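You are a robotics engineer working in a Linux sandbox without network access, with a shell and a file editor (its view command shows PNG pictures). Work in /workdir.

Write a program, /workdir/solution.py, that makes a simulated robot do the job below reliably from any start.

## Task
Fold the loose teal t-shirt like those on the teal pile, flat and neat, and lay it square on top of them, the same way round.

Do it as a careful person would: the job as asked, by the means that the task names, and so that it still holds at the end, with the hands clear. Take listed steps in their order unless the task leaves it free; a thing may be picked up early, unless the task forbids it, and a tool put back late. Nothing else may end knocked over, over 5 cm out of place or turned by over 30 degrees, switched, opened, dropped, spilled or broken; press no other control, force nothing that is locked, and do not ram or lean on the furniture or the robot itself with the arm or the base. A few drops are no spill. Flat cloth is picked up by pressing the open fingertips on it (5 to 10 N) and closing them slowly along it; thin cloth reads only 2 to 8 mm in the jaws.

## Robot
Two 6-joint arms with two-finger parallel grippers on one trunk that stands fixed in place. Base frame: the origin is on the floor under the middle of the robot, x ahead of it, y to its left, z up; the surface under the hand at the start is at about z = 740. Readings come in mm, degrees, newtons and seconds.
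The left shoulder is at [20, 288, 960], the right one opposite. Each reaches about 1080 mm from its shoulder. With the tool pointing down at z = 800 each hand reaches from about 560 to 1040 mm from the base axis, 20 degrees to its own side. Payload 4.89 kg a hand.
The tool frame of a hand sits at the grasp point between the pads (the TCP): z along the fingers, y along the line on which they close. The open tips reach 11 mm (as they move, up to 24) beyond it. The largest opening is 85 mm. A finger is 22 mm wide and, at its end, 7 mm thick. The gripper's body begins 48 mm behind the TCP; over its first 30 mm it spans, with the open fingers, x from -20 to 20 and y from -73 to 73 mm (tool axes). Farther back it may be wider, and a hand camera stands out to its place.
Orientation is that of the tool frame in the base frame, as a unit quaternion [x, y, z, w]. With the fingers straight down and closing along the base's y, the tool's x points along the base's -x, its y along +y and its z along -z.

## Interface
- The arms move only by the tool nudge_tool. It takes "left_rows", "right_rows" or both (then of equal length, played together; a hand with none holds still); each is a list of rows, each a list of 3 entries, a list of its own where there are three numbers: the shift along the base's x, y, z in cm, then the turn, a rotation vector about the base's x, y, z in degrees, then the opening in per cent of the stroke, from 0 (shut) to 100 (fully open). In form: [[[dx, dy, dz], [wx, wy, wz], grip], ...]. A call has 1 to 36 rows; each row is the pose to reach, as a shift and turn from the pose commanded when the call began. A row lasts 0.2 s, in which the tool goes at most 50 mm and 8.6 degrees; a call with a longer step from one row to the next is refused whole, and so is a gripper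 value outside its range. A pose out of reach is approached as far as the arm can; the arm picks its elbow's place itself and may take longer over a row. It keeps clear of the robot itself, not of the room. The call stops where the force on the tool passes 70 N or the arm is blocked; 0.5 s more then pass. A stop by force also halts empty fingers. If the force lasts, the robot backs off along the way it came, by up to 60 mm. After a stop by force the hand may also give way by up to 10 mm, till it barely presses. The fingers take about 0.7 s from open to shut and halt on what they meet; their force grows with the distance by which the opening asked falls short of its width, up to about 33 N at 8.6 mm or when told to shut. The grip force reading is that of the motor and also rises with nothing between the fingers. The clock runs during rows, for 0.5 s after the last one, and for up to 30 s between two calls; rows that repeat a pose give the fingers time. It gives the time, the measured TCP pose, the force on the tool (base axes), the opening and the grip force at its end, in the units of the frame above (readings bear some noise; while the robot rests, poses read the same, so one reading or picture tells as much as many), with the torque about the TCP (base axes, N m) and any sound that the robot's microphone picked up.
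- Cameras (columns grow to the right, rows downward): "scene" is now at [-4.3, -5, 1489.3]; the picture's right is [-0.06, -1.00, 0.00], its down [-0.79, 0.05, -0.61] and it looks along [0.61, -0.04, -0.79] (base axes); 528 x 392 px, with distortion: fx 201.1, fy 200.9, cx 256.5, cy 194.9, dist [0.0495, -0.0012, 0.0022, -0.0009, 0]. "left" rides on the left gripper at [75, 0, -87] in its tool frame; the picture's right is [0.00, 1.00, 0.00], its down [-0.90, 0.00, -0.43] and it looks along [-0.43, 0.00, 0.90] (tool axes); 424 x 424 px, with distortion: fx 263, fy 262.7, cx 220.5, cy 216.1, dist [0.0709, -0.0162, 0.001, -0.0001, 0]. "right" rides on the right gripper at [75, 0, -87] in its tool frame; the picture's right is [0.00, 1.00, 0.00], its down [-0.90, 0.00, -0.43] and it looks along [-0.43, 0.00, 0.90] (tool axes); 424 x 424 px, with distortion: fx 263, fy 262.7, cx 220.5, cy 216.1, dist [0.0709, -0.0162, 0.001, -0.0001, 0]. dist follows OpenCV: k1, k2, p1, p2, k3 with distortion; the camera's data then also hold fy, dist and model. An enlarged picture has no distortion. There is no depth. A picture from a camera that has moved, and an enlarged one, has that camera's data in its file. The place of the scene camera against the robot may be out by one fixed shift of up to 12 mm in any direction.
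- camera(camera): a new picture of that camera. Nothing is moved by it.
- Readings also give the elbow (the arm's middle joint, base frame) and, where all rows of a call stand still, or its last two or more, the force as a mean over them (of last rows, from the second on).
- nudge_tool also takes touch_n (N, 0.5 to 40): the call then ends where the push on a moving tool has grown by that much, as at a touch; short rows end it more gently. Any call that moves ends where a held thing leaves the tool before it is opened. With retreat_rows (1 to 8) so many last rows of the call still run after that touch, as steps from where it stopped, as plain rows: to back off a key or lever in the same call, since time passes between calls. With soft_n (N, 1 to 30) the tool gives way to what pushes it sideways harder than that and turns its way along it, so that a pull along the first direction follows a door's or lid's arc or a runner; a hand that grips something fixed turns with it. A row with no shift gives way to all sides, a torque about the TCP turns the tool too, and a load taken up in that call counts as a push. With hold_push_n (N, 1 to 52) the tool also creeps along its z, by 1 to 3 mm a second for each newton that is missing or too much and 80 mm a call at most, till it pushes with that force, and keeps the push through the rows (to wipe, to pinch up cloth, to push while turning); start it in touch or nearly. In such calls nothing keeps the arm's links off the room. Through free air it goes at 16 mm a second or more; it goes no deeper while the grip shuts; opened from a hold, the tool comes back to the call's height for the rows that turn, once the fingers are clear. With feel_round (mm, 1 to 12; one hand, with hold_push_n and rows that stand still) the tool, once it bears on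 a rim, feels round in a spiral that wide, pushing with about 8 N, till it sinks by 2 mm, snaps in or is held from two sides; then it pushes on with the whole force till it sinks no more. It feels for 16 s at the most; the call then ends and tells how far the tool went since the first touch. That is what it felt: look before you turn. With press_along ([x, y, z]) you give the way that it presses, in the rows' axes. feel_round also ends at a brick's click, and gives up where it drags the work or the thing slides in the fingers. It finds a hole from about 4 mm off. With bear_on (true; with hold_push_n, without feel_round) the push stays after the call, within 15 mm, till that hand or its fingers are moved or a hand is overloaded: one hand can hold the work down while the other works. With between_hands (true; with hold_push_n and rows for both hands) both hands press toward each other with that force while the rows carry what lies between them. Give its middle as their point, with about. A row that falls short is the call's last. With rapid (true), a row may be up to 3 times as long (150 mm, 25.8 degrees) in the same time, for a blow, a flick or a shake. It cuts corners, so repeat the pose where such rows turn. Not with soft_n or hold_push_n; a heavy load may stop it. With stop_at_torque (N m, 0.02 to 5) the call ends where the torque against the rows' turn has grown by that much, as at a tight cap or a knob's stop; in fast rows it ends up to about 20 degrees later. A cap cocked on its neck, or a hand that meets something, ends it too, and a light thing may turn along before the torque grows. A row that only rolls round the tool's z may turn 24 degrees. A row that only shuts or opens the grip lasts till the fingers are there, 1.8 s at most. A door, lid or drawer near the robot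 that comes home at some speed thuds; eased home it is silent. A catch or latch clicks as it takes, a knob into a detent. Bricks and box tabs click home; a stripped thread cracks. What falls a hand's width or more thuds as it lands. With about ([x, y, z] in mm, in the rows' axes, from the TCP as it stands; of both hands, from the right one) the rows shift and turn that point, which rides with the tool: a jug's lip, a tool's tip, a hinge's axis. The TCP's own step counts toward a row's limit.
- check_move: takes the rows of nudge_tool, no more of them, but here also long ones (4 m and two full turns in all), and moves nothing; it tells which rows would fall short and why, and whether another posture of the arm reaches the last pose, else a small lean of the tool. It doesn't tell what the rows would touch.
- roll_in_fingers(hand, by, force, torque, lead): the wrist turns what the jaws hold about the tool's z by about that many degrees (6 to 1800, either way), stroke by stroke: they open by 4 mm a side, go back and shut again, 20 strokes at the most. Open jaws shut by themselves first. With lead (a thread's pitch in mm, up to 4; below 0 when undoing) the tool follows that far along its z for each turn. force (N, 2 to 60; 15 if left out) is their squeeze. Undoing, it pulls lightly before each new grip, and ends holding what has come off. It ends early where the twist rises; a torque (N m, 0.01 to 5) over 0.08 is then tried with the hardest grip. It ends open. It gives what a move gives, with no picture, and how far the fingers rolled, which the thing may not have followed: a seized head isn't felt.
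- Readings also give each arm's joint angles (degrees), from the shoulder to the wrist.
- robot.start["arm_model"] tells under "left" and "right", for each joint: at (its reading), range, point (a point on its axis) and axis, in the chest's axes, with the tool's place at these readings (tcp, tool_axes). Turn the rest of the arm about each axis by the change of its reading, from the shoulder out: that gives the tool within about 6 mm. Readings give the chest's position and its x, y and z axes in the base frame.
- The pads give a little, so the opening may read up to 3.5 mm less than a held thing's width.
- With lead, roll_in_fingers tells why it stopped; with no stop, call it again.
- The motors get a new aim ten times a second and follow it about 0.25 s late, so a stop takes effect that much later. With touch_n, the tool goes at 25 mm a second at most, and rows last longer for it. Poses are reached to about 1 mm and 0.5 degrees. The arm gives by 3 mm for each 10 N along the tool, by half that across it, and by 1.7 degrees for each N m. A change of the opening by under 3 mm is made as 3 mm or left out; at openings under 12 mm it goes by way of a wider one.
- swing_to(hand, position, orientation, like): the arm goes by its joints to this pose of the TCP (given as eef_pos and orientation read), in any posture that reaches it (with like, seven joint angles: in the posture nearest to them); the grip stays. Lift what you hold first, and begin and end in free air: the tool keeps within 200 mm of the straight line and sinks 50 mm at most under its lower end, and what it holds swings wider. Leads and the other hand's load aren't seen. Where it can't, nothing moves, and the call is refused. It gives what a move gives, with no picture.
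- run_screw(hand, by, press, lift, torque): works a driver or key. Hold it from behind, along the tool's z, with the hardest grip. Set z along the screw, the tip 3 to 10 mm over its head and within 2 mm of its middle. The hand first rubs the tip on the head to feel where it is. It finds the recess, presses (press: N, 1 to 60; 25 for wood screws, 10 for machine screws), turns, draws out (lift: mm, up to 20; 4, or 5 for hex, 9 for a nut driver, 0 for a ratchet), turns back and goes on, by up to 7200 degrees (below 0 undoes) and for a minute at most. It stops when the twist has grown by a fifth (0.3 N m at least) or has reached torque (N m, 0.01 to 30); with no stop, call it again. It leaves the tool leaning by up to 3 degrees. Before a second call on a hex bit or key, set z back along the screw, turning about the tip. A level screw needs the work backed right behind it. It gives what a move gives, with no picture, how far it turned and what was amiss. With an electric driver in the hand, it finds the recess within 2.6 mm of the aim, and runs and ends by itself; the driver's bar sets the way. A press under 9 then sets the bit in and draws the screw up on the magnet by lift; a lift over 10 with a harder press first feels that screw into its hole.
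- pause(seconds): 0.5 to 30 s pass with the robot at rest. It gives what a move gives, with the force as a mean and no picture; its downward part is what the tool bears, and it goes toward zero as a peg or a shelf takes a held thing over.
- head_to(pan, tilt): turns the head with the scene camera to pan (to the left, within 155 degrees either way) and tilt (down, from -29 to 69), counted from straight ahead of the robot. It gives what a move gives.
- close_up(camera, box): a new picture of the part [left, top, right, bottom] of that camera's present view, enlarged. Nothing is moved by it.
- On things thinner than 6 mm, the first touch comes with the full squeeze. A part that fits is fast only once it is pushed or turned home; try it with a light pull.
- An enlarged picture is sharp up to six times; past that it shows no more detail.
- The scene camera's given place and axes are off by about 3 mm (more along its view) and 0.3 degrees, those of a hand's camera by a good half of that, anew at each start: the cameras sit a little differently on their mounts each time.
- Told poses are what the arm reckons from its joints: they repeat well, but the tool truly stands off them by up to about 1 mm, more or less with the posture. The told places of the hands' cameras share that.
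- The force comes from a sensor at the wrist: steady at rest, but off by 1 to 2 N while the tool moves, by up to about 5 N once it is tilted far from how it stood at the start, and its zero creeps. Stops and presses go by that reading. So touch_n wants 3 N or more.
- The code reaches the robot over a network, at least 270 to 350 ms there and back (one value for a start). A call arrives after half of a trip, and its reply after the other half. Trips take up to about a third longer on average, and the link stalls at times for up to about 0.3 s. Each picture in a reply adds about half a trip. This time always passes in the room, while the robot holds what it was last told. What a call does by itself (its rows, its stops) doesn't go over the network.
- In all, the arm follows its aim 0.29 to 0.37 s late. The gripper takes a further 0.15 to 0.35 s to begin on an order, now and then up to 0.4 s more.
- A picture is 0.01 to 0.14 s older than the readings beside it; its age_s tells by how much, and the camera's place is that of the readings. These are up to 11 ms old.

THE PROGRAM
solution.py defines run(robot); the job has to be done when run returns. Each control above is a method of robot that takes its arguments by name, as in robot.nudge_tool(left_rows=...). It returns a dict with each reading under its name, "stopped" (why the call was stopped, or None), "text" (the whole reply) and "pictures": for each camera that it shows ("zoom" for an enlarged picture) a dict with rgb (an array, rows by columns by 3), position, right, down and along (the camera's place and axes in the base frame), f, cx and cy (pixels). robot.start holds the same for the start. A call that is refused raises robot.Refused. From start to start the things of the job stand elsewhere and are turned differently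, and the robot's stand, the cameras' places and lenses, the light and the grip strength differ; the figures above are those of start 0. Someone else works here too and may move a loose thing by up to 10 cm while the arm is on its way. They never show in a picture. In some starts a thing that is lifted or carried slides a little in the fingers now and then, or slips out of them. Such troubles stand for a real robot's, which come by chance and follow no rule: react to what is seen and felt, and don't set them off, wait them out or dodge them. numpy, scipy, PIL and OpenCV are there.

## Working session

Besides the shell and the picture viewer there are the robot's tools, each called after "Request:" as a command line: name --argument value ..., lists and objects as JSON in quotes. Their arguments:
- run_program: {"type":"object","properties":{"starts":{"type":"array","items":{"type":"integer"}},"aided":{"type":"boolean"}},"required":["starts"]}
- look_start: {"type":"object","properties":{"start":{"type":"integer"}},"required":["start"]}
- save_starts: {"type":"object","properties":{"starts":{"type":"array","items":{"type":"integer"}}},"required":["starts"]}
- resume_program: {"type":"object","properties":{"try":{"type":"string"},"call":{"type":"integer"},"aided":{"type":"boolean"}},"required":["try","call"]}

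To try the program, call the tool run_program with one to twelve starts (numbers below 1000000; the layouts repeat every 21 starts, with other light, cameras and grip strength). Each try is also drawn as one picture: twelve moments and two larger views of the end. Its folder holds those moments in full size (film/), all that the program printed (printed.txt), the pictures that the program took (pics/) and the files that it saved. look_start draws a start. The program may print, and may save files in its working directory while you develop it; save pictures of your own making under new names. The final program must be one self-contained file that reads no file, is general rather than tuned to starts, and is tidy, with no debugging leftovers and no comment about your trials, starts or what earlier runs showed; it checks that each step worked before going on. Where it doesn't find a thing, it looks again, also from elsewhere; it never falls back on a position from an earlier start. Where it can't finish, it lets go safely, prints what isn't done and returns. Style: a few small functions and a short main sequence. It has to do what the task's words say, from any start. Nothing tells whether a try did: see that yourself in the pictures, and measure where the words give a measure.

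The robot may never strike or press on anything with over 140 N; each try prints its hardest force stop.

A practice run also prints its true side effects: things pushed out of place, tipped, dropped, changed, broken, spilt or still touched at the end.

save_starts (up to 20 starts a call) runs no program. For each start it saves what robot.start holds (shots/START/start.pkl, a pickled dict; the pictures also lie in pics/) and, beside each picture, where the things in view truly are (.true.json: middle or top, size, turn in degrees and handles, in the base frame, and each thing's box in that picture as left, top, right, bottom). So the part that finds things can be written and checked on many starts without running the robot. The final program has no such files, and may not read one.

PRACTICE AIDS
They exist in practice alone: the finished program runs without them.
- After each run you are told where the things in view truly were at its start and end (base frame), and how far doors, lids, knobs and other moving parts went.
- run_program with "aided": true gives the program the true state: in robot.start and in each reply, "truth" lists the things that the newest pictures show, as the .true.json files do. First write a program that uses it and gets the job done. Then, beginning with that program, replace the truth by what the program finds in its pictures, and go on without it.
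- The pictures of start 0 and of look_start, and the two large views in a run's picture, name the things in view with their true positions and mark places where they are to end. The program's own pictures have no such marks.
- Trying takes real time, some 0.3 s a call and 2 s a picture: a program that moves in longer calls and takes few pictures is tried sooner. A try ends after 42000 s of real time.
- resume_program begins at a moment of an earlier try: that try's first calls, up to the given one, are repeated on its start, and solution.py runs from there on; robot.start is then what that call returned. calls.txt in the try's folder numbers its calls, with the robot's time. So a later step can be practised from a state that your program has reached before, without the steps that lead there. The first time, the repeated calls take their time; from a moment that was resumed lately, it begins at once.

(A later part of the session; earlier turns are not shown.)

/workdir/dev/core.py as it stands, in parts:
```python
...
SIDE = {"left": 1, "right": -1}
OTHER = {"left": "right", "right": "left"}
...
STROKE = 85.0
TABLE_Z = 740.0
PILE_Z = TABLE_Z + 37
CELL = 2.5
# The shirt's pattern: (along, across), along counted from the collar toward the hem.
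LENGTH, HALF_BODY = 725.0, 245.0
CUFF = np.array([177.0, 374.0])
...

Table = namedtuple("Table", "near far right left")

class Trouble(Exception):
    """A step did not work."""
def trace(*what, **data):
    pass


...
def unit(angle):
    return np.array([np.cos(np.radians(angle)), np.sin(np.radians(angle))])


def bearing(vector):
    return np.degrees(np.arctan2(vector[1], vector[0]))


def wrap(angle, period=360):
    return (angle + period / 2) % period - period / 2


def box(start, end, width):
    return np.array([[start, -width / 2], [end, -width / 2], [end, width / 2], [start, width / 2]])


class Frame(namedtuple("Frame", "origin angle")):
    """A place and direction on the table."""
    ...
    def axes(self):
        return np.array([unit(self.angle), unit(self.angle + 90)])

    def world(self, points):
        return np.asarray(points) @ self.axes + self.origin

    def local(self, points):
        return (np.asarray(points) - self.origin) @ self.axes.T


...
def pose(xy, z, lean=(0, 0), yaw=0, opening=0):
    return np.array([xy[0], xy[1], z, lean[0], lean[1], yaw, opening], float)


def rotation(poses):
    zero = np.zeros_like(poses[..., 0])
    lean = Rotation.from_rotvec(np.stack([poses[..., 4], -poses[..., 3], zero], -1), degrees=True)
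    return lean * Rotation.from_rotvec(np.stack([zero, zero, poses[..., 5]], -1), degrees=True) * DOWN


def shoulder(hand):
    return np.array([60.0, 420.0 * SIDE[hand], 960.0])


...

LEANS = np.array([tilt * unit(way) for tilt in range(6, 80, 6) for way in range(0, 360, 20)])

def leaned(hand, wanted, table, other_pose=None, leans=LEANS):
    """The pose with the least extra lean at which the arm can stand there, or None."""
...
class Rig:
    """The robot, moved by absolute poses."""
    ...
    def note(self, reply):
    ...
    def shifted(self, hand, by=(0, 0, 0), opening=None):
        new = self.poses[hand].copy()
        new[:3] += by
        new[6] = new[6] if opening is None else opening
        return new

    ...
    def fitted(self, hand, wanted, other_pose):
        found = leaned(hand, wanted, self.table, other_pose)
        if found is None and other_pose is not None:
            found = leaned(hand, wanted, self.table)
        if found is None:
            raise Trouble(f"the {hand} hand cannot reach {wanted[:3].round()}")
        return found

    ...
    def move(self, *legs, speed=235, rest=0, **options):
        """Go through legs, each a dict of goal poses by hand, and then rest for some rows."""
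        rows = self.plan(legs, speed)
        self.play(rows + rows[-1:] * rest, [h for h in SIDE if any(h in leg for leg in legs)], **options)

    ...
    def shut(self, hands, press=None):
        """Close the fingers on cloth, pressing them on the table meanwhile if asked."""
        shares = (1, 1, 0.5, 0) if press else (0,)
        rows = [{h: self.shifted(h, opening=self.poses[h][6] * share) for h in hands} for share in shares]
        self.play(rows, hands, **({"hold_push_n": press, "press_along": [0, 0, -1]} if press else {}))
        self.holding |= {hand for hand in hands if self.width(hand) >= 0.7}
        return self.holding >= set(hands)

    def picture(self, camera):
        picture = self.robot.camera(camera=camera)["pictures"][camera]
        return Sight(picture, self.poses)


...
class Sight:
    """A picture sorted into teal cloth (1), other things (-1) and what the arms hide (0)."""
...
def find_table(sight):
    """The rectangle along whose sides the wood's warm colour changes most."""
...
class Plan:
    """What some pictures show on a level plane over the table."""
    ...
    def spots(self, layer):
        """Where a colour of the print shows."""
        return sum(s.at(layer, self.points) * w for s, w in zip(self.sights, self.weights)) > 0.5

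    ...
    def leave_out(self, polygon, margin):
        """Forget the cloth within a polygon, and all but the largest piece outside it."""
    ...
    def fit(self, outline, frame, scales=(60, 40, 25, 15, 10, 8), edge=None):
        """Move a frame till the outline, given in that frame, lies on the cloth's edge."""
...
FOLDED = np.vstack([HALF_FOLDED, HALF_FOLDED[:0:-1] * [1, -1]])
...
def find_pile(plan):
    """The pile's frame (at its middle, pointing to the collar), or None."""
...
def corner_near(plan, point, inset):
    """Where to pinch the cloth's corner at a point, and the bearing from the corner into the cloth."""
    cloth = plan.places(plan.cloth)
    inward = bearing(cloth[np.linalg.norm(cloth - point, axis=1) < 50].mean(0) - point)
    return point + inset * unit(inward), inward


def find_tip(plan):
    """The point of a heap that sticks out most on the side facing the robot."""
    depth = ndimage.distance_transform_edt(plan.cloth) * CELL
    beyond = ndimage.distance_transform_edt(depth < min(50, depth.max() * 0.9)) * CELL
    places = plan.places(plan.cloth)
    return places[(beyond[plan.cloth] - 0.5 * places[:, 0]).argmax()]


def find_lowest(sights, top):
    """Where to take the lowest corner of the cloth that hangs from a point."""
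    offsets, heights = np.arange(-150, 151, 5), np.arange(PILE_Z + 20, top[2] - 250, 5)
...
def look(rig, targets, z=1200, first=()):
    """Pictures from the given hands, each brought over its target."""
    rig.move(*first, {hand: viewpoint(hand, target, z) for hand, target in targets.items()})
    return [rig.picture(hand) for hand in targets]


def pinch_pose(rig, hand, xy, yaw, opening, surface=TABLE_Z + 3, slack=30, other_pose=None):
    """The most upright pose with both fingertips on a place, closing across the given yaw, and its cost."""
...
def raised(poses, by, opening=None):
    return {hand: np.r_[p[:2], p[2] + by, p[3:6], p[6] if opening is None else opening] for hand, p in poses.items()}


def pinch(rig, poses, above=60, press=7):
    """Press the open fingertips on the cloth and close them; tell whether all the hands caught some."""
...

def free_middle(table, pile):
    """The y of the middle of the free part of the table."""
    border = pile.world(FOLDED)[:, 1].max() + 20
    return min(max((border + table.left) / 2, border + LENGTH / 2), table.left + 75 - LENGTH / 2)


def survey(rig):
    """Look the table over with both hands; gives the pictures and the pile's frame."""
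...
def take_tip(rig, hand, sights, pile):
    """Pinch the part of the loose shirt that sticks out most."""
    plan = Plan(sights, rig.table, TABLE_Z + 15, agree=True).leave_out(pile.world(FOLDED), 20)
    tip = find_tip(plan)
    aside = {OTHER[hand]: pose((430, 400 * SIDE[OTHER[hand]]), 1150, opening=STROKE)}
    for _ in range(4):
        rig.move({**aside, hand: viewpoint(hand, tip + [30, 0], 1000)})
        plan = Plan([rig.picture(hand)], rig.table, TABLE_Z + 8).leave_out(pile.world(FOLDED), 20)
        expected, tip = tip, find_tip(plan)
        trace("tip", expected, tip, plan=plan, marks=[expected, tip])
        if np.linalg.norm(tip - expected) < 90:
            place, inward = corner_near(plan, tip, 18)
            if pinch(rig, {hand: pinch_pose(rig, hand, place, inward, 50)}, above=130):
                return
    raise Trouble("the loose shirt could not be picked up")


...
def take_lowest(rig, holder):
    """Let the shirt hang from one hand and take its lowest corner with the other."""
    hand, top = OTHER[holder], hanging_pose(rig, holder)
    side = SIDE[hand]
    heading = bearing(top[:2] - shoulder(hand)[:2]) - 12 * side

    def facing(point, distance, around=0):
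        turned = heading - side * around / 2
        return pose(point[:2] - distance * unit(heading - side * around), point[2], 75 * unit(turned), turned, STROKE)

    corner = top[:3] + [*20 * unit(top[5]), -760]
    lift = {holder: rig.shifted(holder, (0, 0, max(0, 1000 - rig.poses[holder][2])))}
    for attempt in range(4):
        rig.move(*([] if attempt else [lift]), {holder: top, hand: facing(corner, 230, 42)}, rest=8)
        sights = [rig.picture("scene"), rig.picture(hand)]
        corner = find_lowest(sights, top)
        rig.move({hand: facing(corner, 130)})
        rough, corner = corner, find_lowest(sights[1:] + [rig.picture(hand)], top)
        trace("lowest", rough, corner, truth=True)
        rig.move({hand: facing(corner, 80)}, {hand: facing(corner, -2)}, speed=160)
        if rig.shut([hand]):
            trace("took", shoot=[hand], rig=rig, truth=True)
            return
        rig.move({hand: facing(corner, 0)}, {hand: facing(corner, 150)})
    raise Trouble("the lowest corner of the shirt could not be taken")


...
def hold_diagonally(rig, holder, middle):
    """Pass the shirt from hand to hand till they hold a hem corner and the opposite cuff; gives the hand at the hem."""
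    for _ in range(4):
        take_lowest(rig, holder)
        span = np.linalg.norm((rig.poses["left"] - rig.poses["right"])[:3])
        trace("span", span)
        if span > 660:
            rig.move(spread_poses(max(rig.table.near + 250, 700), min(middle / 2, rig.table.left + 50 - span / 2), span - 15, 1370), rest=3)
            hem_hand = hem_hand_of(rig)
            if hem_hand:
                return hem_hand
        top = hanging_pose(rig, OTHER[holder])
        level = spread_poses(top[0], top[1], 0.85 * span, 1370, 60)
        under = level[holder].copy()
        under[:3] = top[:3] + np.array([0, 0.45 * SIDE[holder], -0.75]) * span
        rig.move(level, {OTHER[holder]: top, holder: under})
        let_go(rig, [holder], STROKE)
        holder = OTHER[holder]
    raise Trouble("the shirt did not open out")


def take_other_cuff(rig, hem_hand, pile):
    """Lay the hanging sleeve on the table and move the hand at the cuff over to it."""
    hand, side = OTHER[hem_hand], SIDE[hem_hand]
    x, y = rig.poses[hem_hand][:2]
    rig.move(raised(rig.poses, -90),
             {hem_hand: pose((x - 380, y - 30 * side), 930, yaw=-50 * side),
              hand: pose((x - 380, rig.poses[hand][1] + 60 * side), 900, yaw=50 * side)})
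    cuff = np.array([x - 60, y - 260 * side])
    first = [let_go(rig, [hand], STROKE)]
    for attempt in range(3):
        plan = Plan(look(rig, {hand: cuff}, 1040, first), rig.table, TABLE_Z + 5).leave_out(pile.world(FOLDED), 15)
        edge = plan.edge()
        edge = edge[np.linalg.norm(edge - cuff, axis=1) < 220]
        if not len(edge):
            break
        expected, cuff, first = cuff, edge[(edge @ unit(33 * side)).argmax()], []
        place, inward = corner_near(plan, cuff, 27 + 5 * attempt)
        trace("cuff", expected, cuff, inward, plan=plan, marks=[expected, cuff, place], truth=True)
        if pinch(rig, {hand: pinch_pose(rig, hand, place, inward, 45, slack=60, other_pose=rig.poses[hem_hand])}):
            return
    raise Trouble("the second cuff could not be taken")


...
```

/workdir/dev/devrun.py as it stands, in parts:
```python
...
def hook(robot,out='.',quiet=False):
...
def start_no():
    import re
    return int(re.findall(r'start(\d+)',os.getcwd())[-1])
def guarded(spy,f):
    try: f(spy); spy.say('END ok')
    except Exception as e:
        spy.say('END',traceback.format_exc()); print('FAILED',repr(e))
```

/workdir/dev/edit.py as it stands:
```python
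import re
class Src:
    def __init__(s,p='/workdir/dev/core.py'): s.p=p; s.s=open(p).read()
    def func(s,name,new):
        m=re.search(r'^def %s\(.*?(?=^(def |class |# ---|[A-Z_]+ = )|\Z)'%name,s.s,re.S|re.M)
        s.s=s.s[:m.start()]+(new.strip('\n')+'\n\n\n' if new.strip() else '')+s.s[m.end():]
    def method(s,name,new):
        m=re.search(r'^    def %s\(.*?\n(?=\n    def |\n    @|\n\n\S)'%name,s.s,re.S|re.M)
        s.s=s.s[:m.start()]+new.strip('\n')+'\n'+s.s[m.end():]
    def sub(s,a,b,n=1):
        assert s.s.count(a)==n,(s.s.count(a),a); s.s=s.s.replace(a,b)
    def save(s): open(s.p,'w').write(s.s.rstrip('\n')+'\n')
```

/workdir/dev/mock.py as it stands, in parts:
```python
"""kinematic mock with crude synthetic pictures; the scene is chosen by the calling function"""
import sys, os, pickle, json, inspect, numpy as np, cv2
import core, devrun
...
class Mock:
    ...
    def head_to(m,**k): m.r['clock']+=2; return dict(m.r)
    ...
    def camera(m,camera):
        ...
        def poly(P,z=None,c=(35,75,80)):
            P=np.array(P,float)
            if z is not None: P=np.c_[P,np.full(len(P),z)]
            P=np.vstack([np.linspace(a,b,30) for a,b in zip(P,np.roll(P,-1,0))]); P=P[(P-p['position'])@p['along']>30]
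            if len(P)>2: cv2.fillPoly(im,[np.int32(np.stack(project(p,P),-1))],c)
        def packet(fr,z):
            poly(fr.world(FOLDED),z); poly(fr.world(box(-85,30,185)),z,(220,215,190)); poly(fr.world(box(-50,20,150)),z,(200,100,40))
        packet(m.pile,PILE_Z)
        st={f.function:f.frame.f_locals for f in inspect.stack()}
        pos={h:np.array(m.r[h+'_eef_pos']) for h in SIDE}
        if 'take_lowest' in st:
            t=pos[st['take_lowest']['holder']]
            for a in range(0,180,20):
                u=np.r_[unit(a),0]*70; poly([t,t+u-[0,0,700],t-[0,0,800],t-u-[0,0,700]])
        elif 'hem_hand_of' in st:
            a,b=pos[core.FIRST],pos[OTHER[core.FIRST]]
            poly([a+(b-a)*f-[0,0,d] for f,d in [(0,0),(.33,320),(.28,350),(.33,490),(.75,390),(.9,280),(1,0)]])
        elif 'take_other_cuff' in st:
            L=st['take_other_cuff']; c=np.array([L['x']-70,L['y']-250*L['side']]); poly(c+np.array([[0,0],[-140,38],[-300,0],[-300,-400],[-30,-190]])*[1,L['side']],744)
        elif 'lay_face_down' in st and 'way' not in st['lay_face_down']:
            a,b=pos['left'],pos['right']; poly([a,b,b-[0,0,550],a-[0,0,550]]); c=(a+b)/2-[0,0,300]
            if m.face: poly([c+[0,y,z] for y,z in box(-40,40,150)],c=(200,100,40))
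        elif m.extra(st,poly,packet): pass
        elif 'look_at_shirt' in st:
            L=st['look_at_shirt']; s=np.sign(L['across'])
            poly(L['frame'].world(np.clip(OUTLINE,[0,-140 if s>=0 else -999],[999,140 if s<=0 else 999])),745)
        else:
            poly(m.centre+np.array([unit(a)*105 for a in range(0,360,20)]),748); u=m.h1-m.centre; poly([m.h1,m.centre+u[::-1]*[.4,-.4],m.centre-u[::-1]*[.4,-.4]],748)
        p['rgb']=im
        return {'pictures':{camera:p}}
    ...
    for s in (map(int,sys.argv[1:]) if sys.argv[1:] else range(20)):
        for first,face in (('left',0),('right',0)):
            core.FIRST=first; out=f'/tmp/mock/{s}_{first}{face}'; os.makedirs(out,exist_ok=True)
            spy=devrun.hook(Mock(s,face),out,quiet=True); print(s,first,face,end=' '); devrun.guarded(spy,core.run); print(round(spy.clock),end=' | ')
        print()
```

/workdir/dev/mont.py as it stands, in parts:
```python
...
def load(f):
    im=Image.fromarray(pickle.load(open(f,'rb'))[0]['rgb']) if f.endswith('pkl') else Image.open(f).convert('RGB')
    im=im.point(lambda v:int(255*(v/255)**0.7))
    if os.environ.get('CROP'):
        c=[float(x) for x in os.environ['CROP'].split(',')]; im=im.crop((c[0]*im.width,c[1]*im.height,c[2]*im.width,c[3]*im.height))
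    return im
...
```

View /tmp/a.png

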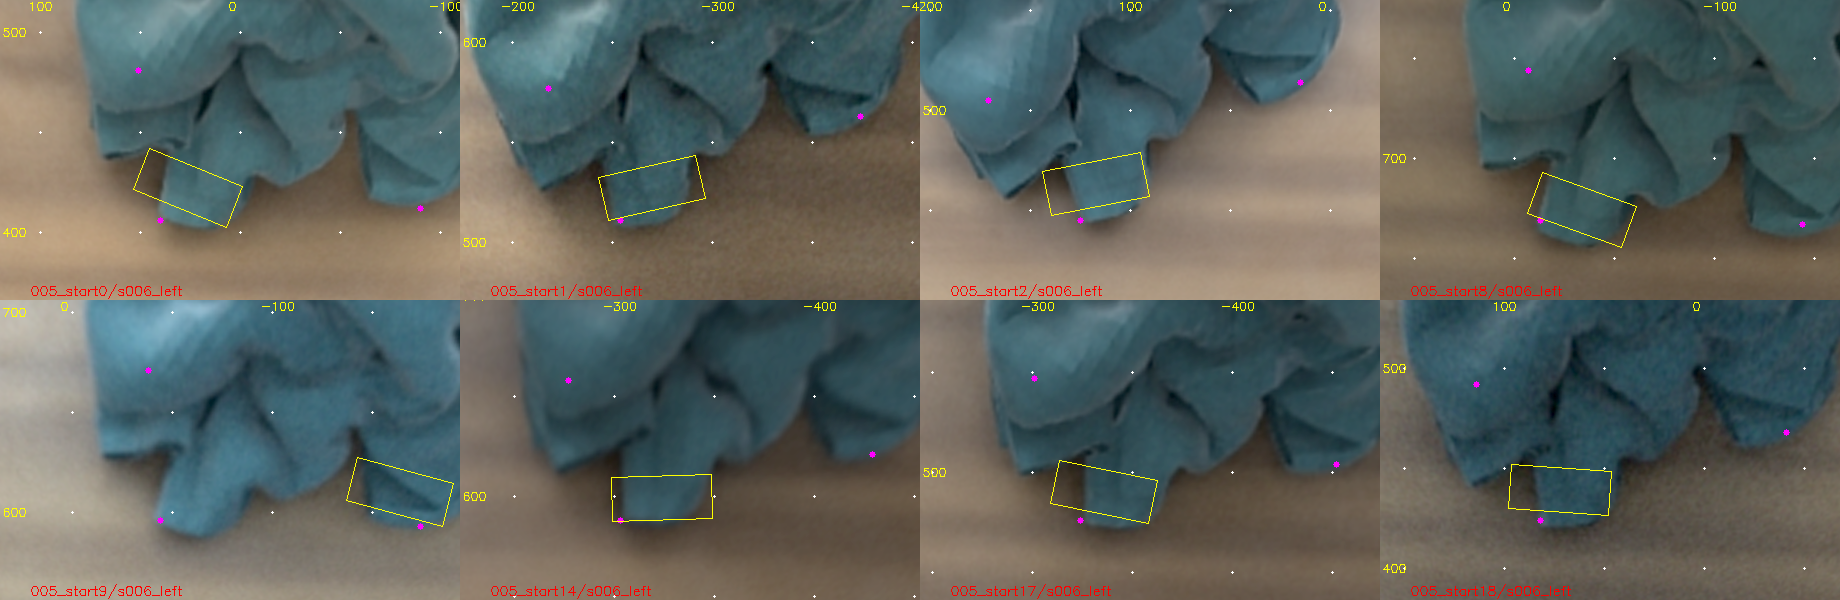

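```bash
cd /workdir/dev; python - <<'E'
import pickle
d=pickle.load(open('../shots/0/start.pkl','rb'))
for h in ('left','right'): 
    m=d['arm_model'][h]; print([ (j['at'],j['range']) for j in (m['joints'] if 'joints' in m else m)])
E
cp core.py core_v5.py; python - <<'E'
from edit import Src
s=Src()
a=s.s.index("LENGTH, HALF_BODY = "); b=s.s.index("Table = namedtuple")
s.s=s.s[:a]+'''LENGTH, HALF_BODY = 700.0, 232.0
CUFF = np.array([190.0, 365.0])
HALF_OUTLINE = np.array([[16, 0], [12, 45], [0, 77], [18, 91], [69, 210], CUFF, [309, 283], [289, 240], [LENGTH, HALF_BODY]])
OUTLINE = np.vstack([HALF_OUTLINE, HALF_OUTLINE[:0:-1] * [1, -1]])
FOLDED_LENGTH, FOLDED_WIDTH = 362.0, 286.0
FOLD = FOLDED_WIDTH / 2
SHOULDER_HOLD = np.array([56.0, FOLD])
CORNER_HOLD = np.array([LENGTH - 45, HALF_BODY - 25])

'''+s.s[b:]
s.sub("shares = (1, 1, 0.5, 0) if press else (0,)","shares = (1, 0) if press else (0,)")
s.sub("for tilt in range(6, 80, 6) for way","for tilt in range(6, 98, 6) for way")
s.func('find_tip','''
def find_tip(plan):
    """The point of a heap that sticks out most on the side facing the robot."""
    depth = ndimage.distance_transform_edt(plan.cloth) * CELL
    beyond = ndimage.distance_transform_edt(depth < min(32, depth.max() * 0.9)) * CELL
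    places = plan.places(plan.cloth)
    score = beyond[plan.cloth] - 0.4 * places[:, 0]
    best = (score > score.max() - 8) & (np.linalg.norm(places - places[score.argmax()], axis=1) < 40)
    return places[best].mean(0)
''')
s.sub("corner_near(plan, tip, 18)","corner_near(plan, tip, 5 + 6 * attempt)")
s.sub("""    for _ in range(4):
        rig.move({**aside""","""    for attempt in range(4):
        rig.move({**aside""")
s.sub("find_lowest(sights[1:] + [rig.picture(hand)], top)","find_lowest(sights + [rig.picture(hand)], top)")
s.sub("{hand: facing(corner, -2)}, speed=160)","{hand: facing(corner, -2 - 12 * (attempt % 2))}, speed=160)")
s.sub("""        rig.move({hand: facing(corner, 0)}, {hand: facing(corner, 150)})
""","""        rig.move({hand: facing(corner, 0)}, {hand: facing(corner, 150)})
        top[5] += 35 * SIDE[holder]
""")
s.sub("max(rig.table.near + 250, 700), min(middle / 2","max(rig.table.near + 420, 700), min(middle / 2")
s.func('free_middle','''
def free_middle(table, pile):
    """The y nearest to the robot's middle about which the shirt's length finds room beside the pile."""
    border = pile.world(FOLDED)[:, 1].max() + 25
    return min(max(0, border + LENGTH / 2), table.left + 50 - LENGTH / 2)
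''')
a=s.s.index("def take_other_cuff")
s.s=s.s[:a]+'''def take_shoulder(rig, hem_hand, pile):
    """Lay the hanging sleeve on the table and move the hand at the cuff over to its shoulder; gives the places held."""
    hand, side = OTHER[hem_hand], SIDE[hem_hand]
    x, y = rig.poses[hem_hand][:2]
    rig.move(raised(rig.poses, -90),
             {hem_hand: pose((x - 380, y - 30 * side), 930, yaw=-50 * side),
              hand: pose((x - 380, rig.poses[hand][1] + 60 * side), 900, yaw=50 * side)})
    cuff = np.array([x - 10, y - 160 * side])
    first = [let_go(rig, [hand], STROKE)]
    for attempt in range(3):
        sights = look(rig, {hand: cuff - [90, 170 * side]}, 1100, first)
        plan = Plan(sights, rig.table, TABLE_Z + 4).leave_out(pile.world(FOLDED), 15)
        edge = plan.edge()
        edge = edge[edge[:, 0] > cuff[0] - 230]
        if len(edge) < 100:
            break
        cuff, first = edge[(edge @ unit(33 * side)).argmax()], []
        frame = Frame(Frame(cuff, 131 * side).world(-CUFF * [1, -side]), 131 * side)
        frame = plan.fit(OUTLINE, frame, edge=edge)
        place = frame.world((SHOULDER_HOLD + [4 * attempt, 0]) * [1, -side])
        trace("cuff", cuff - [x, y], frame, plan=plan, marks=[cuff, place], outline=frame.world(OUTLINE), truth=True)
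        if pinch(rig, {hand: pinch_pose(rig, hand, place, frame.angle, 40, other_pose=rig.poses[hem_hand])}):
            return {hand: SHOULDER_HOLD, hem_hand: CORNER_HOLD}
    raise Trouble("the shoulder could not be taken")


# ---------------------------------------------------------------- folding

def across_yaw(rig, hand):
    """The yaw nearest to the present one at which the jaws close along x."""
    return 90 * np.sign(rig.poses[hand][5] or 1)


def hang_by_side(rig, holds, x, middle):
    """Lift the shirt by a shoulder and the hem and pull it straight; gives the hands' poses."""
    hem_hand = max(holds, key=lambda hand: holds[hand][0])
    side = SIDE[hem_hand]
    slack = 8 + 0.5 * (holds[hem_hand][1] - FOLD)
    poses = {hand: pose((x, middle + side * (along - LENGTH / 2 - slack * (hand == hem_hand))),
                        TABLE_Z + 50 + CUFF[1] + across, yaw=across_yaw(rig, hand)) for hand, (along, across) in holds.items()}
    rig.move({hand: rig.shifted(hand, (0, 0, 1020 - rig.poses[hand][2])) for hand in SIDE}, poses)
    rig.move({hem_hand: rig.shifted(hem_hand, (0, side * (12 + 2 * slack), 0))}, speed=25, touch_n=3.5)
    poses[hem_hand][1] = rig.poses[hem_hand][1] - 4 * side
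    trace("hanging", abs(poses["left"][1] - poses["right"][1]), shoot=["scene"], rig=rig, truth=True)
    return poses, side


def lay_out(rig, holds, middle):
    """Lay the shirt down toward the robot, with the held side folded on top; gives its frame."""
    fold_x = max(rig.table.near + 25, 370)
    hanging, side = hang_by_side(rig, holds, fold_x + 300, middle)
    drop = CUFF[1] + FOLD

    def hands_at(out, height, lean=0):
        return {hand: pose((fold_x + out, p[1]), TABLE_Z + height + holds[hand][1] - FOLD, (lean, 0), p[5])
                for hand, p in hanging.items()}

    if TUCK and holds["left"][1] == holds["right"][1]:
        flap = CUFF[1] - FOLD
        rig.move(hands_at(flap + 60, drop + 45), rest=3)
        rig.move(hands_at(-10, FOLDED_WIDTH + 25), hands_at(50, FOLDED_WIDTH - 15), hands_at(FOLDED_WIDTH + 5, 40), speed=180)
    else:
        rig.move(hands_at(drop + 50, drop + 45), rest=3)
        last = {hand: pose((fold_x + 0.85 * (holds[hand][1] - FOLD), p[1]), TABLE_Z + 34, (25, 0), p[5]) for hand, p in hanging.items()}
        rig.move(hands_at(20, 45, 25), last, speed=200)
    frame = Frame(np.array([fold_x + FOLD, middle - side * LENGTH / 2]), 90 * side)
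    trace("laid", frame, rig=rig, truth=True)
    return frame


def look_at_shirt(rig, frame, pile, first=(), farther=0):
    ends = sorted((frame.world([along, 0]) + [farther, 0] for along in (140, LENGTH - 140)), key=lambda p: -p[1])
    sights = look(rig, dict(zip(SIDE, ends)), first=first)
    return Plan(sights, rig.table, TABLE_Z + 5).leave_out(pile.world(FOLDED), 12)


def pinch_places(rig, places, yaw, opening, surface=TABLE_Z + 2, slack=30):
    """Pinch a place with each hand; the hand that has to stretch more chooses its pose first."""
    poses = {}
    for hand in sorted(places, key=lambda h: -np.linalg.norm(places[h] - shoulder(h)[:2])):
        poses[hand] = pinch_pose(rig, hand, places[hand], yaw, opening, surface, slack, poses.get(OTHER[hand]))
    trace("pinch", poses)
    if not pinch(rig, poses):
        raise Trouble("a pinch caught no cloth")


def ends_of_line(plan, frame, across):
    """Where the cloth begins and ends along a line of the shirt's frame."""
    along, aside = frame.local(plan.places(plan.cloth)).T
    along = along[abs(aside - across) < 6]
    if not len(along):
        raise Trouble("the shirt does not lie as expected")
    return along.min(), along.max()


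def by_side(frame, points):
    """Two points of the shirt's frame, each given to the hand on its side."""
    return dict(zip(SIDE, sorted(np.array(points), key=lambda p: -frame.world(p)[1])))


def take_fold_line(rig, plan, frame, sign):
    """Pinch both ends of one side's fold line; gives the places held."""
    start, end = ends_of_line(plan, frame, sign * FOLD)
    points = by_side(frame, [(start + 15, sign * FOLD), (end - 14, sign * FOLD)])
    pinch_places(rig, {hand: frame.world(p) for hand, p in points.items()}, frame.angle, 40)
    return {hand: p * [1, sign] for hand, p in points.items()}


def turn_over(rig, line, landing):
    """Carry the pinched cloth over a fold line, whose frame points to the hands, and let it go at a height."""
    middles, ends = {}, {}
    for hand, start in rig.poses.items():
        out, aside = line.local((start[:3] + rotation(start).apply([0, 0, 20]))[:2])
        ends[hand] = rig.fitted(hand, pose(line.world([12 - out, aside]), landing, 40 * unit(line.angle), start[5]), None)
        middles[hand] = (start + ends[hand]) / 2 + [0, 0, 0.55 * out, 0, 0, 0, 0]
    rig.move(raised(rig.poses, 12), middles, raised(ends, 15), ends, speed=170)
    trace("flap", shoot=["scene"], rig=rig, truth=True)
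    return let_go(rig, SIDE)


def lay_face_down(rig, holds, middle, pile):
    """Lay the shirt out, turning it over till it lies flat on its face; gives what is seen and its frame."""
    for _ in range(4):
        frame = lay_out(rig, holds, middle)
        if TUCK and holds["left"][1] == holds["right"][1]:
            return None, frame
        far = np.sign(frame.axes[1, 0])
        plan = look_at_shirt(rig, frame, pile, [let_go(rig, SIDE)], 60)
        outline = np.c_[OUTLINE[:, 0], far * np.maximum(OUTLINE[:, 1], -FOLD)]
        edge = plan.edge()
        frame = plan.fit(outline, frame, edge=edge[far * frame.local(edge)[:, 1] > -90])
        shown = (plan.spots("orange") & plan.cloth).sum() * CELL ** 2 / 100
        misfit = plan.misfit(frame.world(outline), 20)
        trace("one side", frame, shown, misfit, plan=plan, outline=frame.world(outline), truth=True)
        if shown < 3 and misfit.sum() < 120:
            return plan, frame
        holds = take_fold_line(rig, plan, frame, far)
    raise Trouble("the shirt would not lie flat")


def fold_far_side(rig, plan, frame):
    far = np.sign(frame.axes[1, 0])
    edge = frame.local(plan.edge()) * [1, far]
    cuff, corner = edge[(edge @ unit(92)).argmax()], edge[(edge @ unit(45)).argmax()]
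    points = by_side(frame, np.array([cuff + [0, -24], corner + [-14, -16]]) * [1, far])
    pinch_places(rig, {hand: frame.world(p) for hand, p in points.items()}, frame.angle, 40, slack=90)
    return turn_over(rig, Frame(frame.world([0, far * FOLD]), frame.angle + 90 * far), TABLE_Z + 40)


def look_at_strip(rig, frame, pile, first):
    plan = look_at_shirt(rig, frame, pile, first)
    outline = np.clip(OUTLINE, [0, -FOLD], [LENGTH, FOLD])
    frame = plan.fit(outline, frame)
    trace("both sides", frame, plan.misfit(frame.world(outline), 15), plan=plan, outline=frame.world(outline), truth=True)
    return plan, frame


def edges_at(plan, frame, along, inset):
    """The two places a little inside the strip's edges: on the frame's left, then on its right."""
    right, left = ends_of_line(plan, Frame(frame.world([along, 0]), frame.angle + 90), 0)
    return frame.world([[along, min(left, FOLD + 10) - inset], [along, max(right, -FOLD - 10) + inset]])


def fold_in_half(rig, plan, frame):
    """Carry the hem over to the shoulders."""
    hem = min(ends_of_line(plan, frame, across)[1] for across in (-100, 100))
    corners = edges_at(plan, frame, hem - 20, 22)
    places = min((dict(zip(SIDE, order)) for order in (corners, corners[::-1])),
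                 key=lambda places: max(np.linalg.norm(p - shoulder(hand)[:2]) for hand, p in places.items()))
    pinch_places(rig, places, frame.angle + 90, 50, TABLE_Z + 4, slack=90)
    return turn_over(rig, Frame(frame.world([FOLDED_LENGTH, 0]), frame.angle), TABLE_Z + 48)


# ---------------------------------------------------------------- stacking

def look_at_both(rig, frame, pile, first):
    """A fresh look at the shirt and at the pile."""
    sights = look(rig, {"left": frame.world([FOLDED_LENGTH - 100, 0]), "right": pile.origin}, 1150, first)
    pile = find_pile(Plan(sights[1:], rig.table, PILE_Z)) or pile
    return Plan(sights[:1], rig.table, TABLE_Z + 10).leave_out(pile.world(FOLDED), 12), pile


def lift_by_fold(rig, plan, frame):
    """Take the folded shirt by the corners of its fold and let it hang; gives the bearing that its print faces."""
    fold = FOLDED_LENGTH + 5 if TUCK else min(ends_of_line(plan, frame, across)[1] for across in (-100, 100)) - 16
    facing = wrap(frame.angle + 180 * TUCK)
    places = edges_at(plan, frame, fold, 18)[::-1 if TUCK else 1]
    trace("packet", fold, plan=plan, marks=places, truth=True)
    pinch_places(rig, dict(zip(SIDE, places)), frame.angle + 90, 55, TABLE_Z + 6, slack=50)
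    rig.move(raised(rig.poses, FOLDED_LENGTH + 70), speed=200)
    trace("lifted", shoot=["scene"], rig=rig, truth=True)
    return facing


def within_reach(rig, xy, z, angle):
    return leaned("left", pose(xy, z, yaw=angle - 90), rig.table) is not None


def lay_on_pile(rig, facing, pile):
    """Lay the hanging shirt down from the pile's collar end; where the left hand falls short, swing it in about that hand."""
    span = np.linalg.norm((rig.poses["left"] - rig.poses["right"])[:2])
    twists = {hand: rig.poses[hand][5] - facing for hand in SIDE}
    low, high, run = PILE_Z + 42, PILE_Z + FOLDED_LENGTH + 40, FOLDED_LENGTH + 40

    def hands_at(left, angle, z):
        places = {"left": left, "right": left + span * unit(angle - 90)}
        return {hand: pose(xy, z, yaw=within_roll(hand, xy, angle + twists[hand])) for hand, xy in places.items()}

    corner = pile.world([-FOLDED_LENGTH / 2, span / 2])
    while not within_reach(rig, corner, low, pile.angle):
        corner = corner + 5 * unit(pile.angle + 90)
    slant = next(a for a in pile.angle + np.arange(0, 180, 3) if within_reach(rig, corner + run * unit(a), high, a))
    start, top = rig.poses["left"][:2], corner + run * unit(slant)
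    trace("stack", pile, pile.local(corner), span, slant - pile.angle)
    rig.move(*[hands_at(start + (top - start) * t, facing + (slant - facing) * t, high + 25) for t in np.linspace(0.2, 1, 5)], speed=180, rest=5)
    trace("over", shoot=["scene"], rig=rig, truth=True)
    rig.move(hands_at(top, slant, high), hands_at(corner + 35 * unit(slant), slant, low + 10), speed=160)
    trace("down", shoot=["scene"], rig=rig, truth=True)
    rig.move(*[hands_at(corner + 35 * t * unit(slant), pile.angle + (slant - pile.angle) * t, low) for t in np.linspace(0.8, 0, 5)], speed=100)
    trace("swung", shoot=["scene"], rig=rig, truth=True)
    return let_go(rig, SIDE)


def within_roll(hand, xy, yaw):
    """The nearest yaw that the wrist can take at a place."""
    heading = bearing(xy - shoulder(hand)[:2]) + 12 * SIDE[hand]
    return np.clip(yaw, heading - 155, heading + 155)


def inspect(rig, pile, first):
    sights = look(rig, {"left": (600, 250), "right": pile.origin}, 1120, first)
    plan = Plan(sights[1:], rig.table, PILE_Z + 12)
    trace("stacked", plan=plan, outline=pile.world(FOLDED), truth=True, shoot=["scene"], rig=rig)


FIRST, TUCK = "left", False


def run(robot):
    rig = Rig(robot)
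    rig.table = find_table(Sight(robot.start["pictures"]["scene"], rig.poses))
    sights, pile = survey(rig)
    middle = free_middle(rig.table, pile)
    rig.note(robot.head_to(pan=float(bearing([700, middle / 2])), tilt=38))
    take_tip(rig, FIRST, sights, pile)
    hem_hand = hold_diagonally(rig, FIRST, middle)
    holds = take_shoulder(rig, hem_hand, pile)
    plan, frame = lay_face_down(rig, holds, middle, pile)
    clear = [let_go(rig, SIDE) if TUCK else fold_far_side(rig, plan, frame)]
    plan, frame = look_at_strip(rig, frame, pile, clear)
    trace("state", keep=dict(table=rig.table, pile=pile, frame=frame))
    if not TUCK:
        plan, pile = look_at_both(rig, frame, pile, [fold_in_half(rig, plan, frame)])
    facing = lift_by_fold(rig, plan, frame)
    inspect(rig, pile, [lay_on_pile(rig, facing, pile)])
'''
s.func('let_go','''
def let_go(rig, hands, opening=28):
    """Open the hands; gives the leg that takes them back and up."""
    rig.holding -= set(hands)
    rig.move({hand: rig.shifted(hand, opening=opening) for hand in hands})
    return {hand: rig.shifted(hand, rotation(rig.poses[hand]).apply([0, 0, -50]) + [0, 0, 25]) for hand in hands}
''')
s.save()
m=open('mock.py').read()
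a=m.index("        elif 'take_other_cuff' in st"); b=m.index("        else:\n            poly(m.centre")
m=m[:a]+'''        elif 'take_shoulder' in st:
            L=st['take_shoulder']; sd=L['side']; c=np.array([L['x']-5,L['y']-160*sd]); f=Frame(Frame(c,128*sd).world(-CUFF*[1,-sd]),128*sd); poly(f.world(OUTLINE),744)
        elif 'look_at_strip' in st:
            poly(st['look_at_shirt']['frame'].world(np.clip(OUTLINE,[0,-140],[999,140])),745)
        elif 'look_at_shirt' in st:
            f=st['look_at_shirt']['frame']; far=np.sign(f.axes[1,0])
            poly(f.world(np.c_[OUTLINE[:,0],far*np.maximum(OUTLINE[:,1],-140)]),745)
            if m.face: poly(f.world(box(150,220,150)),745,(200,100,40))
            m.face=not m.face
        elif 'look_at_both' in st: poly(st['look_at_both']['frame'].world(box(20,362,280)),750)
'''+m[b:]
m=m.replace("for first,face in (('left',0),('right',0)):","for first,face,core.TUCK in (('left',0,False),('right',1,False),('right',1,True)):")
m=m.replace("{s}_{first}{face}'","{s}_{first}{int(core.TUCK)}'").replace("print(s,first,face,end=' ')","print(s,first[0],int(core.TUCK),end=' ')")
m=m.replace("import sys, os, pickle, json, inspect,","import inspect as insp, sys, os, pickle, json,").replace("inspect.stack()","insp.stack()")
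open('mock.py','w').write(m)
E
cat > m.sh <<'E'
(python mock.py 0 1 2 3 4 5 6 7 8 9 > /tmp/m1.txt 2>&1 &  python mock.py 10 11 12 13 14 15 16 17 18 19 > /tmp/m2.txt 2>&1; wait); cat /tmp/m1.txt /tmp/m2.txt | tr -d '\n' | sed 's/| \([0-9]* l 0\)/\n\1/g'; echo
E
export OMP_NUM_THREADS=1; time sh m.sh
```

```text
0 l 0 FAILED Trouble('the right hand cannot reach [ 928. -239. 1293.]')55 | 0 r 0 FAILED Trouble('the left hand cannot reach [ 928.  349. 1293.]')57 | 0 r 1 FAILED Trouble('the left hand cannot reach [ 928.  349. 1293.]')57 
1 l 0 FAILED Trouble('the shirt would not lie flat')154 | 1 r 0 FAILED Trouble('the shirt would not lie flat')155 | 1 r 1 FAILED Trouble('the left hand cannot reach [ 846. -276. 1204.]')106 
2 l 0 FAILED Trouble('the shirt would not lie flat')153 | 2 r 0 FAILED Trouble('the shirt would not lie flat')155 | 2 r 1 128 
3 l 0 FAILED Trouble('the shirt would not lie flat')154 | 3 r 0 FAILED Trouble('the shirt would not lie flat')155 | 3 r 1 128 
4 l 0 FAILED Trouble('the shirt would not lie flat')154 | 4 r 0 FAILED Trouble('the shirt would not lie flat')154 | 4 r 1 128 
5 l 0 FAILED Trouble('the shirt would not lie flat')154 | 5 r 0 FAILED Trouble('the shirt would not lie flat')155 | 5 r 1 FAILED Trouble('the left hand cannot reach [ 806. -310. 1204.]')107 
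6 l 0 FAILED Trouble('the right hand cannot reach [ 928. -213. 1293.]')55 | 6 r 0 FAILED Trouble('the left hand cannot reach [ 928.  375. 1293.]')57 | 6 r 1 FAILED Trouble('the left hand cannot reach [ 928.  375. 1293.]')57 
7 l 0 FAILED Trouble('the shirt would not lie flat')154 | 7 r 0 FAILED Trouble('the shirt would not lie flat')154 | 7 r 1 129 
8 l 0 FAILED Trouble('the left hand cannot reach [1058.  396. 1357.]')55 | 8 r 0 FAILED Trouble('the right hand cannot reach [1058. -310. 1357.]')55 | 8 r 1 FAILED Trouble('the right hand cannot reach [1058. -310. 1357.]')55 
9 l 0 FAILED Trouble('the right hand cannot reach [1073. -240. 1293.]')55 | 9 r 0 FAILED Trouble('the right hand cannot reach [1073. -299. 1357.]')55 | 9 r 1 FAILED Trouble('the right hand cannot reach [1073. -299. 1357.]')55 
10 l 0 FAILED Trouble('the shirt would not lie flat')154 | 10 r 0 FAILED Trouble('the shirt would not lie flat')154 | 10 r 1 FAILED Trouble('the left hand cannot reach [ 790. -327. 1204.]')106 
11 l 0 FAILED Trouble('the right hand cannot reach [ 928. -294. 1293.]')56 | 11 r 0 FAILED Trouble('the left hand cannot reach [ 928.  294. 1293.]')57 | 11 r 1 FAILED Trouble('the left hand cannot reach [ 928.  294. 1293.]')57 
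12 l 0 FAILED Trouble('the shirt would not lie flat')153 | 12 r 0 FAILED Trouble('the shirt would not lie flat')156 | 12 r 1 128 
13 l 0 FAILED Trouble('the shirt would not lie flat')155 | 13 r 0 FAILED Trouble('the shirt would not lie flat')156 | 13 r 1 FAILED Trouble('the left hand cannot reach [ 897. -205. 1204.]')107 
14 l 0 FAILED Trouble('the shirt would not lie flat')156 | 14 r 0 FAILED Trouble('the shirt would not lie flat')156 | 14 r 1 129 
15 l 0 FAILED Trouble('the shirt would not lie flat')153 | 15 r 0 FAILED Trouble('the shirt would not lie flat')153 | 15 r 1 FAILED Trouble('the left hand cannot reach [ 844. -273. 1204.]')106 
16 l 0 FAILED Trouble('the shirt would not lie flat')154 | 16 r 0 FAILED Trouble('the shirt would not lie flat')155 | 16 r 1 127 
17 l 0 FAILED Trouble('the shirt would not lie flat')155 | 17 r 0 FAILED Trouble('the shirt would not lie flat')153 | 17 r 1 127 
18 l 0 FAILED Trouble('the shirt would not lie flat')154 | 18 r 0 FAILED Trouble('the shirt would not lie flat')154 | 18 r 1 127 
19 l 0 FAILED Trouble('the shirt would not lie flat')154 | 19 r 0 FAILED Trouble('the shirt would not lie flat')154 | 19 r 1 129 | Traceback (most recent call last):
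  File "<stdin>", line 4, in <module>
TypeError: string indices must be integers, not 'str'

real	1m16.632s
user	2m13.503s
sys	0m2.581s
```

```bash
cd /workdir/dev; python - <<'E'
import pickle
d=pickle.load(open('../shots/0/start.pkl','rb'))
for h in ('left','right'): print(str(d['arm_model'][h])[:700])
E
grep -v "  \. " /tmp/mock/2_left0/log.txt | grep "one side"; python - <<'E'
from mock import *
t=Table(0,2000,-2000,2000)
for z in (780,820,900,1000,1100,1180,1260,1320):
  row=[]
  for yaw in (0,-45,-90):
    r=900
    while leaned('left',pose(shoulder('left')[:2]+r*unit(-45),z,yaw=-45+yaw),t) is not None: r+=5
    p=leaned('left',pose(shoulder('left')[:2]+(r-5)*unit(-45),z,yaw=-45+yaw),t); row.append((r-5,round(np.linalg.norm(p[3:5])),round(bearing(p[3:5])+45)))
  print(z,row)
E
```

```text
{'at': [17.03, 8.56, 0.0, 92.41, 101.02, 89.97, 17.06], 'range': [[-170.0, 170.0], [-95.0, 112.0], [0.0, 0.0], [2.0, 164.0], [-66.0, 273.0], [-170.0, 170.0], [-175.0, 175.0]], 'point': [[60.0, 420.0, 0.0], [19.6, 288.0, 0.0], [19.6, 288.0, 0.0], [118.4, 394.8, 420.3], [486.4, 282.1, 345.7], [449.2, 160.6, 345.7], [544.9, 131.3, 245.8]], 'axis': [[0.0, 0.0, -1.0], [0.2929, 0.9562, 0.0], [0.0, 0.0, 0.0], [0.2929, 0.9562, 0.0], [-0.2929, -0.9562, 0.0], [0.9562, -0.2929, 0.001], [-0.0008, 0.0009, 1.0]], 'slides': [False, False, False, False, False, False, False], 'tcp': [545.0, 131.1, 103.8], 'tool_axes': [[-1.0, -0.0004, -0.0008], [-0.0004, 1.0, -0.0009], [0.0008, -0.0009, -1.0]]}
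{'at': [-0.57, -9.93, 0.0, 103.61, 93.71, 89.95, -0.59], 'range': [[-170.0, 170.0], [-95.0, 112.0], [0.0, 0.0], [2.0, 164.0], [-66.0, 273.0], [-170.0, 170.0], [-175.0, 175.0]], 'point': [[60.0, -420.0, 0.0], [61.4, -282.0, 0.0], [61.4, -282.0, 0.0], [-13.2, -412.3, 418.6], [378.0, -416.1, 393.5], [379.2, -289.2, 393.5], [479.3, -290.1, 293.5]], 'axis': [[0.0, 0.0, 1.0], [0.0099, 1.0, 0.0], [0.0, 0.0, 0.0], [0.0099, 1.0, 0.0], [-0.0099, -1.0, 0.0], [-1.0, 0.0099, -0.0005], [0.0005, 0.0009, -1.0]], 'slides': [False, False, False, False, False, False, False], 'tcp': [479.3, -289.9, 151.5], 'tool_axes': [[-1.0, -0.0004, -0.0005], [-0.0004, 1.0, 0.0009], [0.0005, 0.0009, -1.0]]}
[33 70s 1] one side Frame([510. -86.],89.8) 106.31 [0. 0.]
[44 95s 2] one side Frame([510. -86.],89.8) 106.31 [0. 0.]
[55 121s 2] one side Frame([510. -86.],89.8) 106.31 [0. 0.]
[66 147s 3] one side Frame([510. -86.],89.8) 106.31 [0. 0.]
780 [(1050, 48, 5), (1050, 48, 5), (1050, 48, 5)]
820 [(1060, 60, 5), (1060, 60, 5), (1060, 60, 5)]
900 [(1065, 60, 5), (1065, 60, 5), (1065, 60, 5)]
1000 [(1065, 60, 5), (1065, 60, 5), (1065, 60, 5)]
1100 [(1060, 72, 5), (1060, 72, 5), (1060, 72, 5)]
1180 [(1045, 72, 5), (1045, 72, 5), (1045, 72, 5)]
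1260 [(1025, 78, 5), (1025, 78, 5), (1025, 78, 5)]
1320 [(1005, 84, 5), (1005, 84, 5), (1005, 84, 5)]
```

```bash
cd /workdir/dev; python - <<'E'
from edit import Src
s=Src()
s.sub("fold_x = max(rig.table.near + 25, 370)","fold_x = max(rig.table.near + 18, 350)")
s.sub("rig.move(hands_at(drop + 50, drop + 45), rest=3)","rig.move(hands_at(min(drop + 45, 1020 - fold_x), drop + 40), rest=3)")
s.sub("* t, high + 25) for t","* t, high) for t")
s.sub("rig.move(hands_at(top, slant, high), hands_at(corner + 35","rig.move(hands_at(corner + 35")
s.sub("PILE_Z + FOLDED_LENGTH + 40, FOLDED_LENGTH + 40","PILE_Z + FOLDED_LENGTH + 45, FOLDED_LENGTH + 35")
s.sub("raised(rig.poses, FOLDED_LENGTH + 70)","raised(rig.poses, FOLDED_LENGTH + 55)")
s.save()
m=Src('mock.py'); m.sub("m.face=not m.face","m.face^=camera=='right'"); m.save()
E
export OMP_NUM_THREADS=1; time sh m.sh
```

```text
0 l 0 136 | 0 r 0 168 | 0 r 1 128 
1 l 0 139 | 1 r 0 168 | 1 r 1 129 
2 l 0 FAILED Trouble('the right hand cannot pinch at [374. 593.]')87 | 2 r 0 FAILED Trouble('the right hand cannot reach [607. 556. 788.]')121 | 2 r 1 127 
3 l 0 137 | 3 r 0 FAILED Trouble('the right hand cannot reach [607. 482. 788.]')121 | 3 r 1 128 
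4 l 0 137 | 4 r 0 167 | 4 r 1 127 
5 l 0 137 | 5 r 0 166 | 5 r 1 128 
6 l 0 136 | 6 r 0 167 | 6 r 1 128 
7 l 0 138 | 7 r 0 168 | 7 r 1 129 
8 l 0 136 | 8 r 0 166 | 8 r 1 126 
9 l 0 FAILED Trouble('the right hand cannot reach [1104. -292. 1184.]')116 | 9 r 0 FAILED Trouble('the right hand cannot reach [1104. -292. 1184.]')143 | 9 r 1 FAILED Trouble('the right hand cannot reach [1103. -292. 1184.]')105 
10 l 0 139 | 10 r 0 170 | 10 r 1 128 
11 l 0 138 | 11 r 0 168 | 11 r 1 128 
12 l 0 137 | 12 r 0 167 | 12 r 1 128 
13 l 0 137 | 13 r 0 FAILED Trouble('the right hand cannot reach [700. 445. 788.]')120 | 13 r 1 128 
14 l 0 140 | 14 r 0 171 | 14 r 1 129 
15 l 0 137 | 15 r 0 166 | 15 r 1 128 
16 l 0 136 | 16 r 0 167 | 16 r 1 127 
17 l 0 139 | 17 r 0 168 | 17 r 1 127 
18 l 0 136 | 18 r 0 167 | 18 r 1 127 
19 l 0 137 | 19 r 0 167 | 19 r 1 128 | 
real	1m24.238s
user	2m37.383s
sys	0m2.416s
```

```bash
cd /workdir/dev; python - <<'E'
from edit import Src
s=Src()
s.sub('''key=lambda places: max(np.linalg.norm(p - shoulder(hand)[:2]) for hand, p in places.items()))''',
'''key=lambda places: max(np.linalg.norm(p - way * frame.axes[0] - shoulder(hand)[:2])
                                        for hand, p in places.items() for way in (0, 2 * (hem - 20 - FOLDED_LENGTH))))''')
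s.func('within_reach','''
def within_reach(rig, poses):
    return all(leaned(hand, wanted, rig.table) is not None for hand, wanted in poses.items())
''')
s.sub("within_reach(rig, corner, low, pile.angle)","within_reach(rig, hands_at(corner, pile.angle, low))")
s.sub("within_reach(rig, corner + run * unit(a), high, a)","within_reach(rig, hands_at(corner + run * unit(a), a, high))")
s.save()
E
export OMP_NUM_THREADS=1; python mock.py 2 3 9 13 14 17; cd ..; cat > solution.py <<'E'
import sys; sys.path.insert(0,'/workdir/dev')
import core, devrun
def run(robot):
    spy=devrun.hook(robot); n=devrun.start_no()
    core.FIRST,core.TUCK=[('left',False),('right',False),('right',True)][n//21%3]
    devrun.guarded(spy,core.run)
E
grep "stack \|swung\|  \. " /tmp/mock/14_left0/log.txt | tail -9 | cut -c1-150;  grep "stack \|swung\|  \. " /tmp/mock/17_right0/log.txt | tail -9 | cut -c1-150
```

```text
2 l 0 FAILED Trouble('the right hand cannot pinch at [374. 593.]')
87 | 2 r 0 165 | 2 r 1 127 | 
3 l 0 137 | 3 r 0 168 | 3 r 1 128 | 
9 l 0 137 | 9 r 0 167 | 9 r 1 127 | 
13 l 0 137 | 13 r 0 167 | 13 r 1 128 | 
14 l 0 140 | 14 r 0 171 | 14 r 1 129 | 
17 l 0 139 | 17 r 0 168 | 17 r 1 127 | 
[51 113s 2]   . l[470, -83, 766, 0, 0, 0] w2.2 F[0.0, 0.0, 0.0] r[715, -84, 766, 0, 0, 0] w2.2 F[0.0, 0.0, 0.0]
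[52 117s 2]   . l[470, -83, 1183, 0, 0, 0] w2.2 F[0.0, 0.0, 0.0] r[715, -84, 1183, 0, 0, 0] w2.2 F[0.0, 0.0, 0.0]
[53 117s 3] stack Frame([ 774. -691.],-14.1) [-181.  187.] 244.04 63.00
[54 123s 3]   . l[905, -167, 1184, 51, -42, -41] w2.2 F[0.0, 0.0, 0.0] r[1089, -327, 1184, 66, 0, -41] w2.2 F[0.0, 0.0, 0.0]
[56 127s 3]   . l[667, -439, 829, 24, -42, -41] w2.2 F[0.0, 0.0, 0.0] r[851, -600, 829, 0, 0, -41] w2.2 F[0.0, 0.0, 0.0]
[58 132s 3]   . l[644, -466, 819, 30, -52, -104] w2.2 F[0.0, 0.0, 0.0] r[585, -703, 819, 0, 0, -104] w2.2 F[0.0, 0.0, 0.0]
[59 132s 3] swung
[60 134s 3]   . l[644, -466, 819, 30, -52, -104] w28.0 F[0.0, 0.0, 0.0] r[585, -703, 819, 0, 0, -104] w28.0 F[0.0, 0.0, 0.0]
[61 140s 3]   . l[550, 250, 1120, 3, 0, 0] w85.0 F[0.0, 0.0, 0.0] r[724, -691, 1120, 3, 0, 0] w85.0 F[0.0, 0.0, 0.0]
[62 143s 3]   . l[612, -138, 766, 0, 0, 0] w2.2 F[0.0, 0.0, 0.0] r[368, -139, 766, 0, 0, 0] w2.2 F[0.0, 0.0, 0.0]
[63 146s 3]   . l[612, -138, 1183, 6, 0, 0] w2.2 F[0.0, 0.0, 0.0] r[368, -139, 1183, 0, 0, 0] w2.2 F[0.0, 0.0, 0.0]
[64 146s 3] stack Frame([ 531. -759.],12.0) [-181.  277.] 244.06 3.00
[65 153s 3]   . l[679, -423, 1184, 39, -68, 105] w2.2 F[0.0, 0.0, 0.0] r[743, -659, 1184, 0, 0, 105] w2.2 F[0.0, 0.0, 0.0]
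[67 158s 3]   . l[330, -517, 829, -30, -52, 93] w2.2 F[0.0, 0.0, 0.0] r[393, -753, 829, 0, 0, 98] w2.2 F[0.0, 0.0, 0.0]
[69 161s 3]   . l[296, -526, 819, -46, -39, 91] w2.2 F[0.0, 0.0, 0.0] r[347, -765, 819, 0, 0, 93] w2.2 F[0.0, 0.0, 0.0]
[70 161s 3] swung
[71 163s 3]   . l[296, -526, 819, -46, -39, 91] w28.0 F[0.0, 0.0, 0.0] r[347, -765, 819, 0, 0, 93] w28.0 F[0.0, 0.0, 0.0]
[72 168s 3]   . l[550, 250, 1120, 3, 0, 0] w85.0 F[0.0, 0.0, 0.0] r[481, -759, 1120, 3, 0, 0] w85.0 F[0.0, 0.0, 0.0]
```

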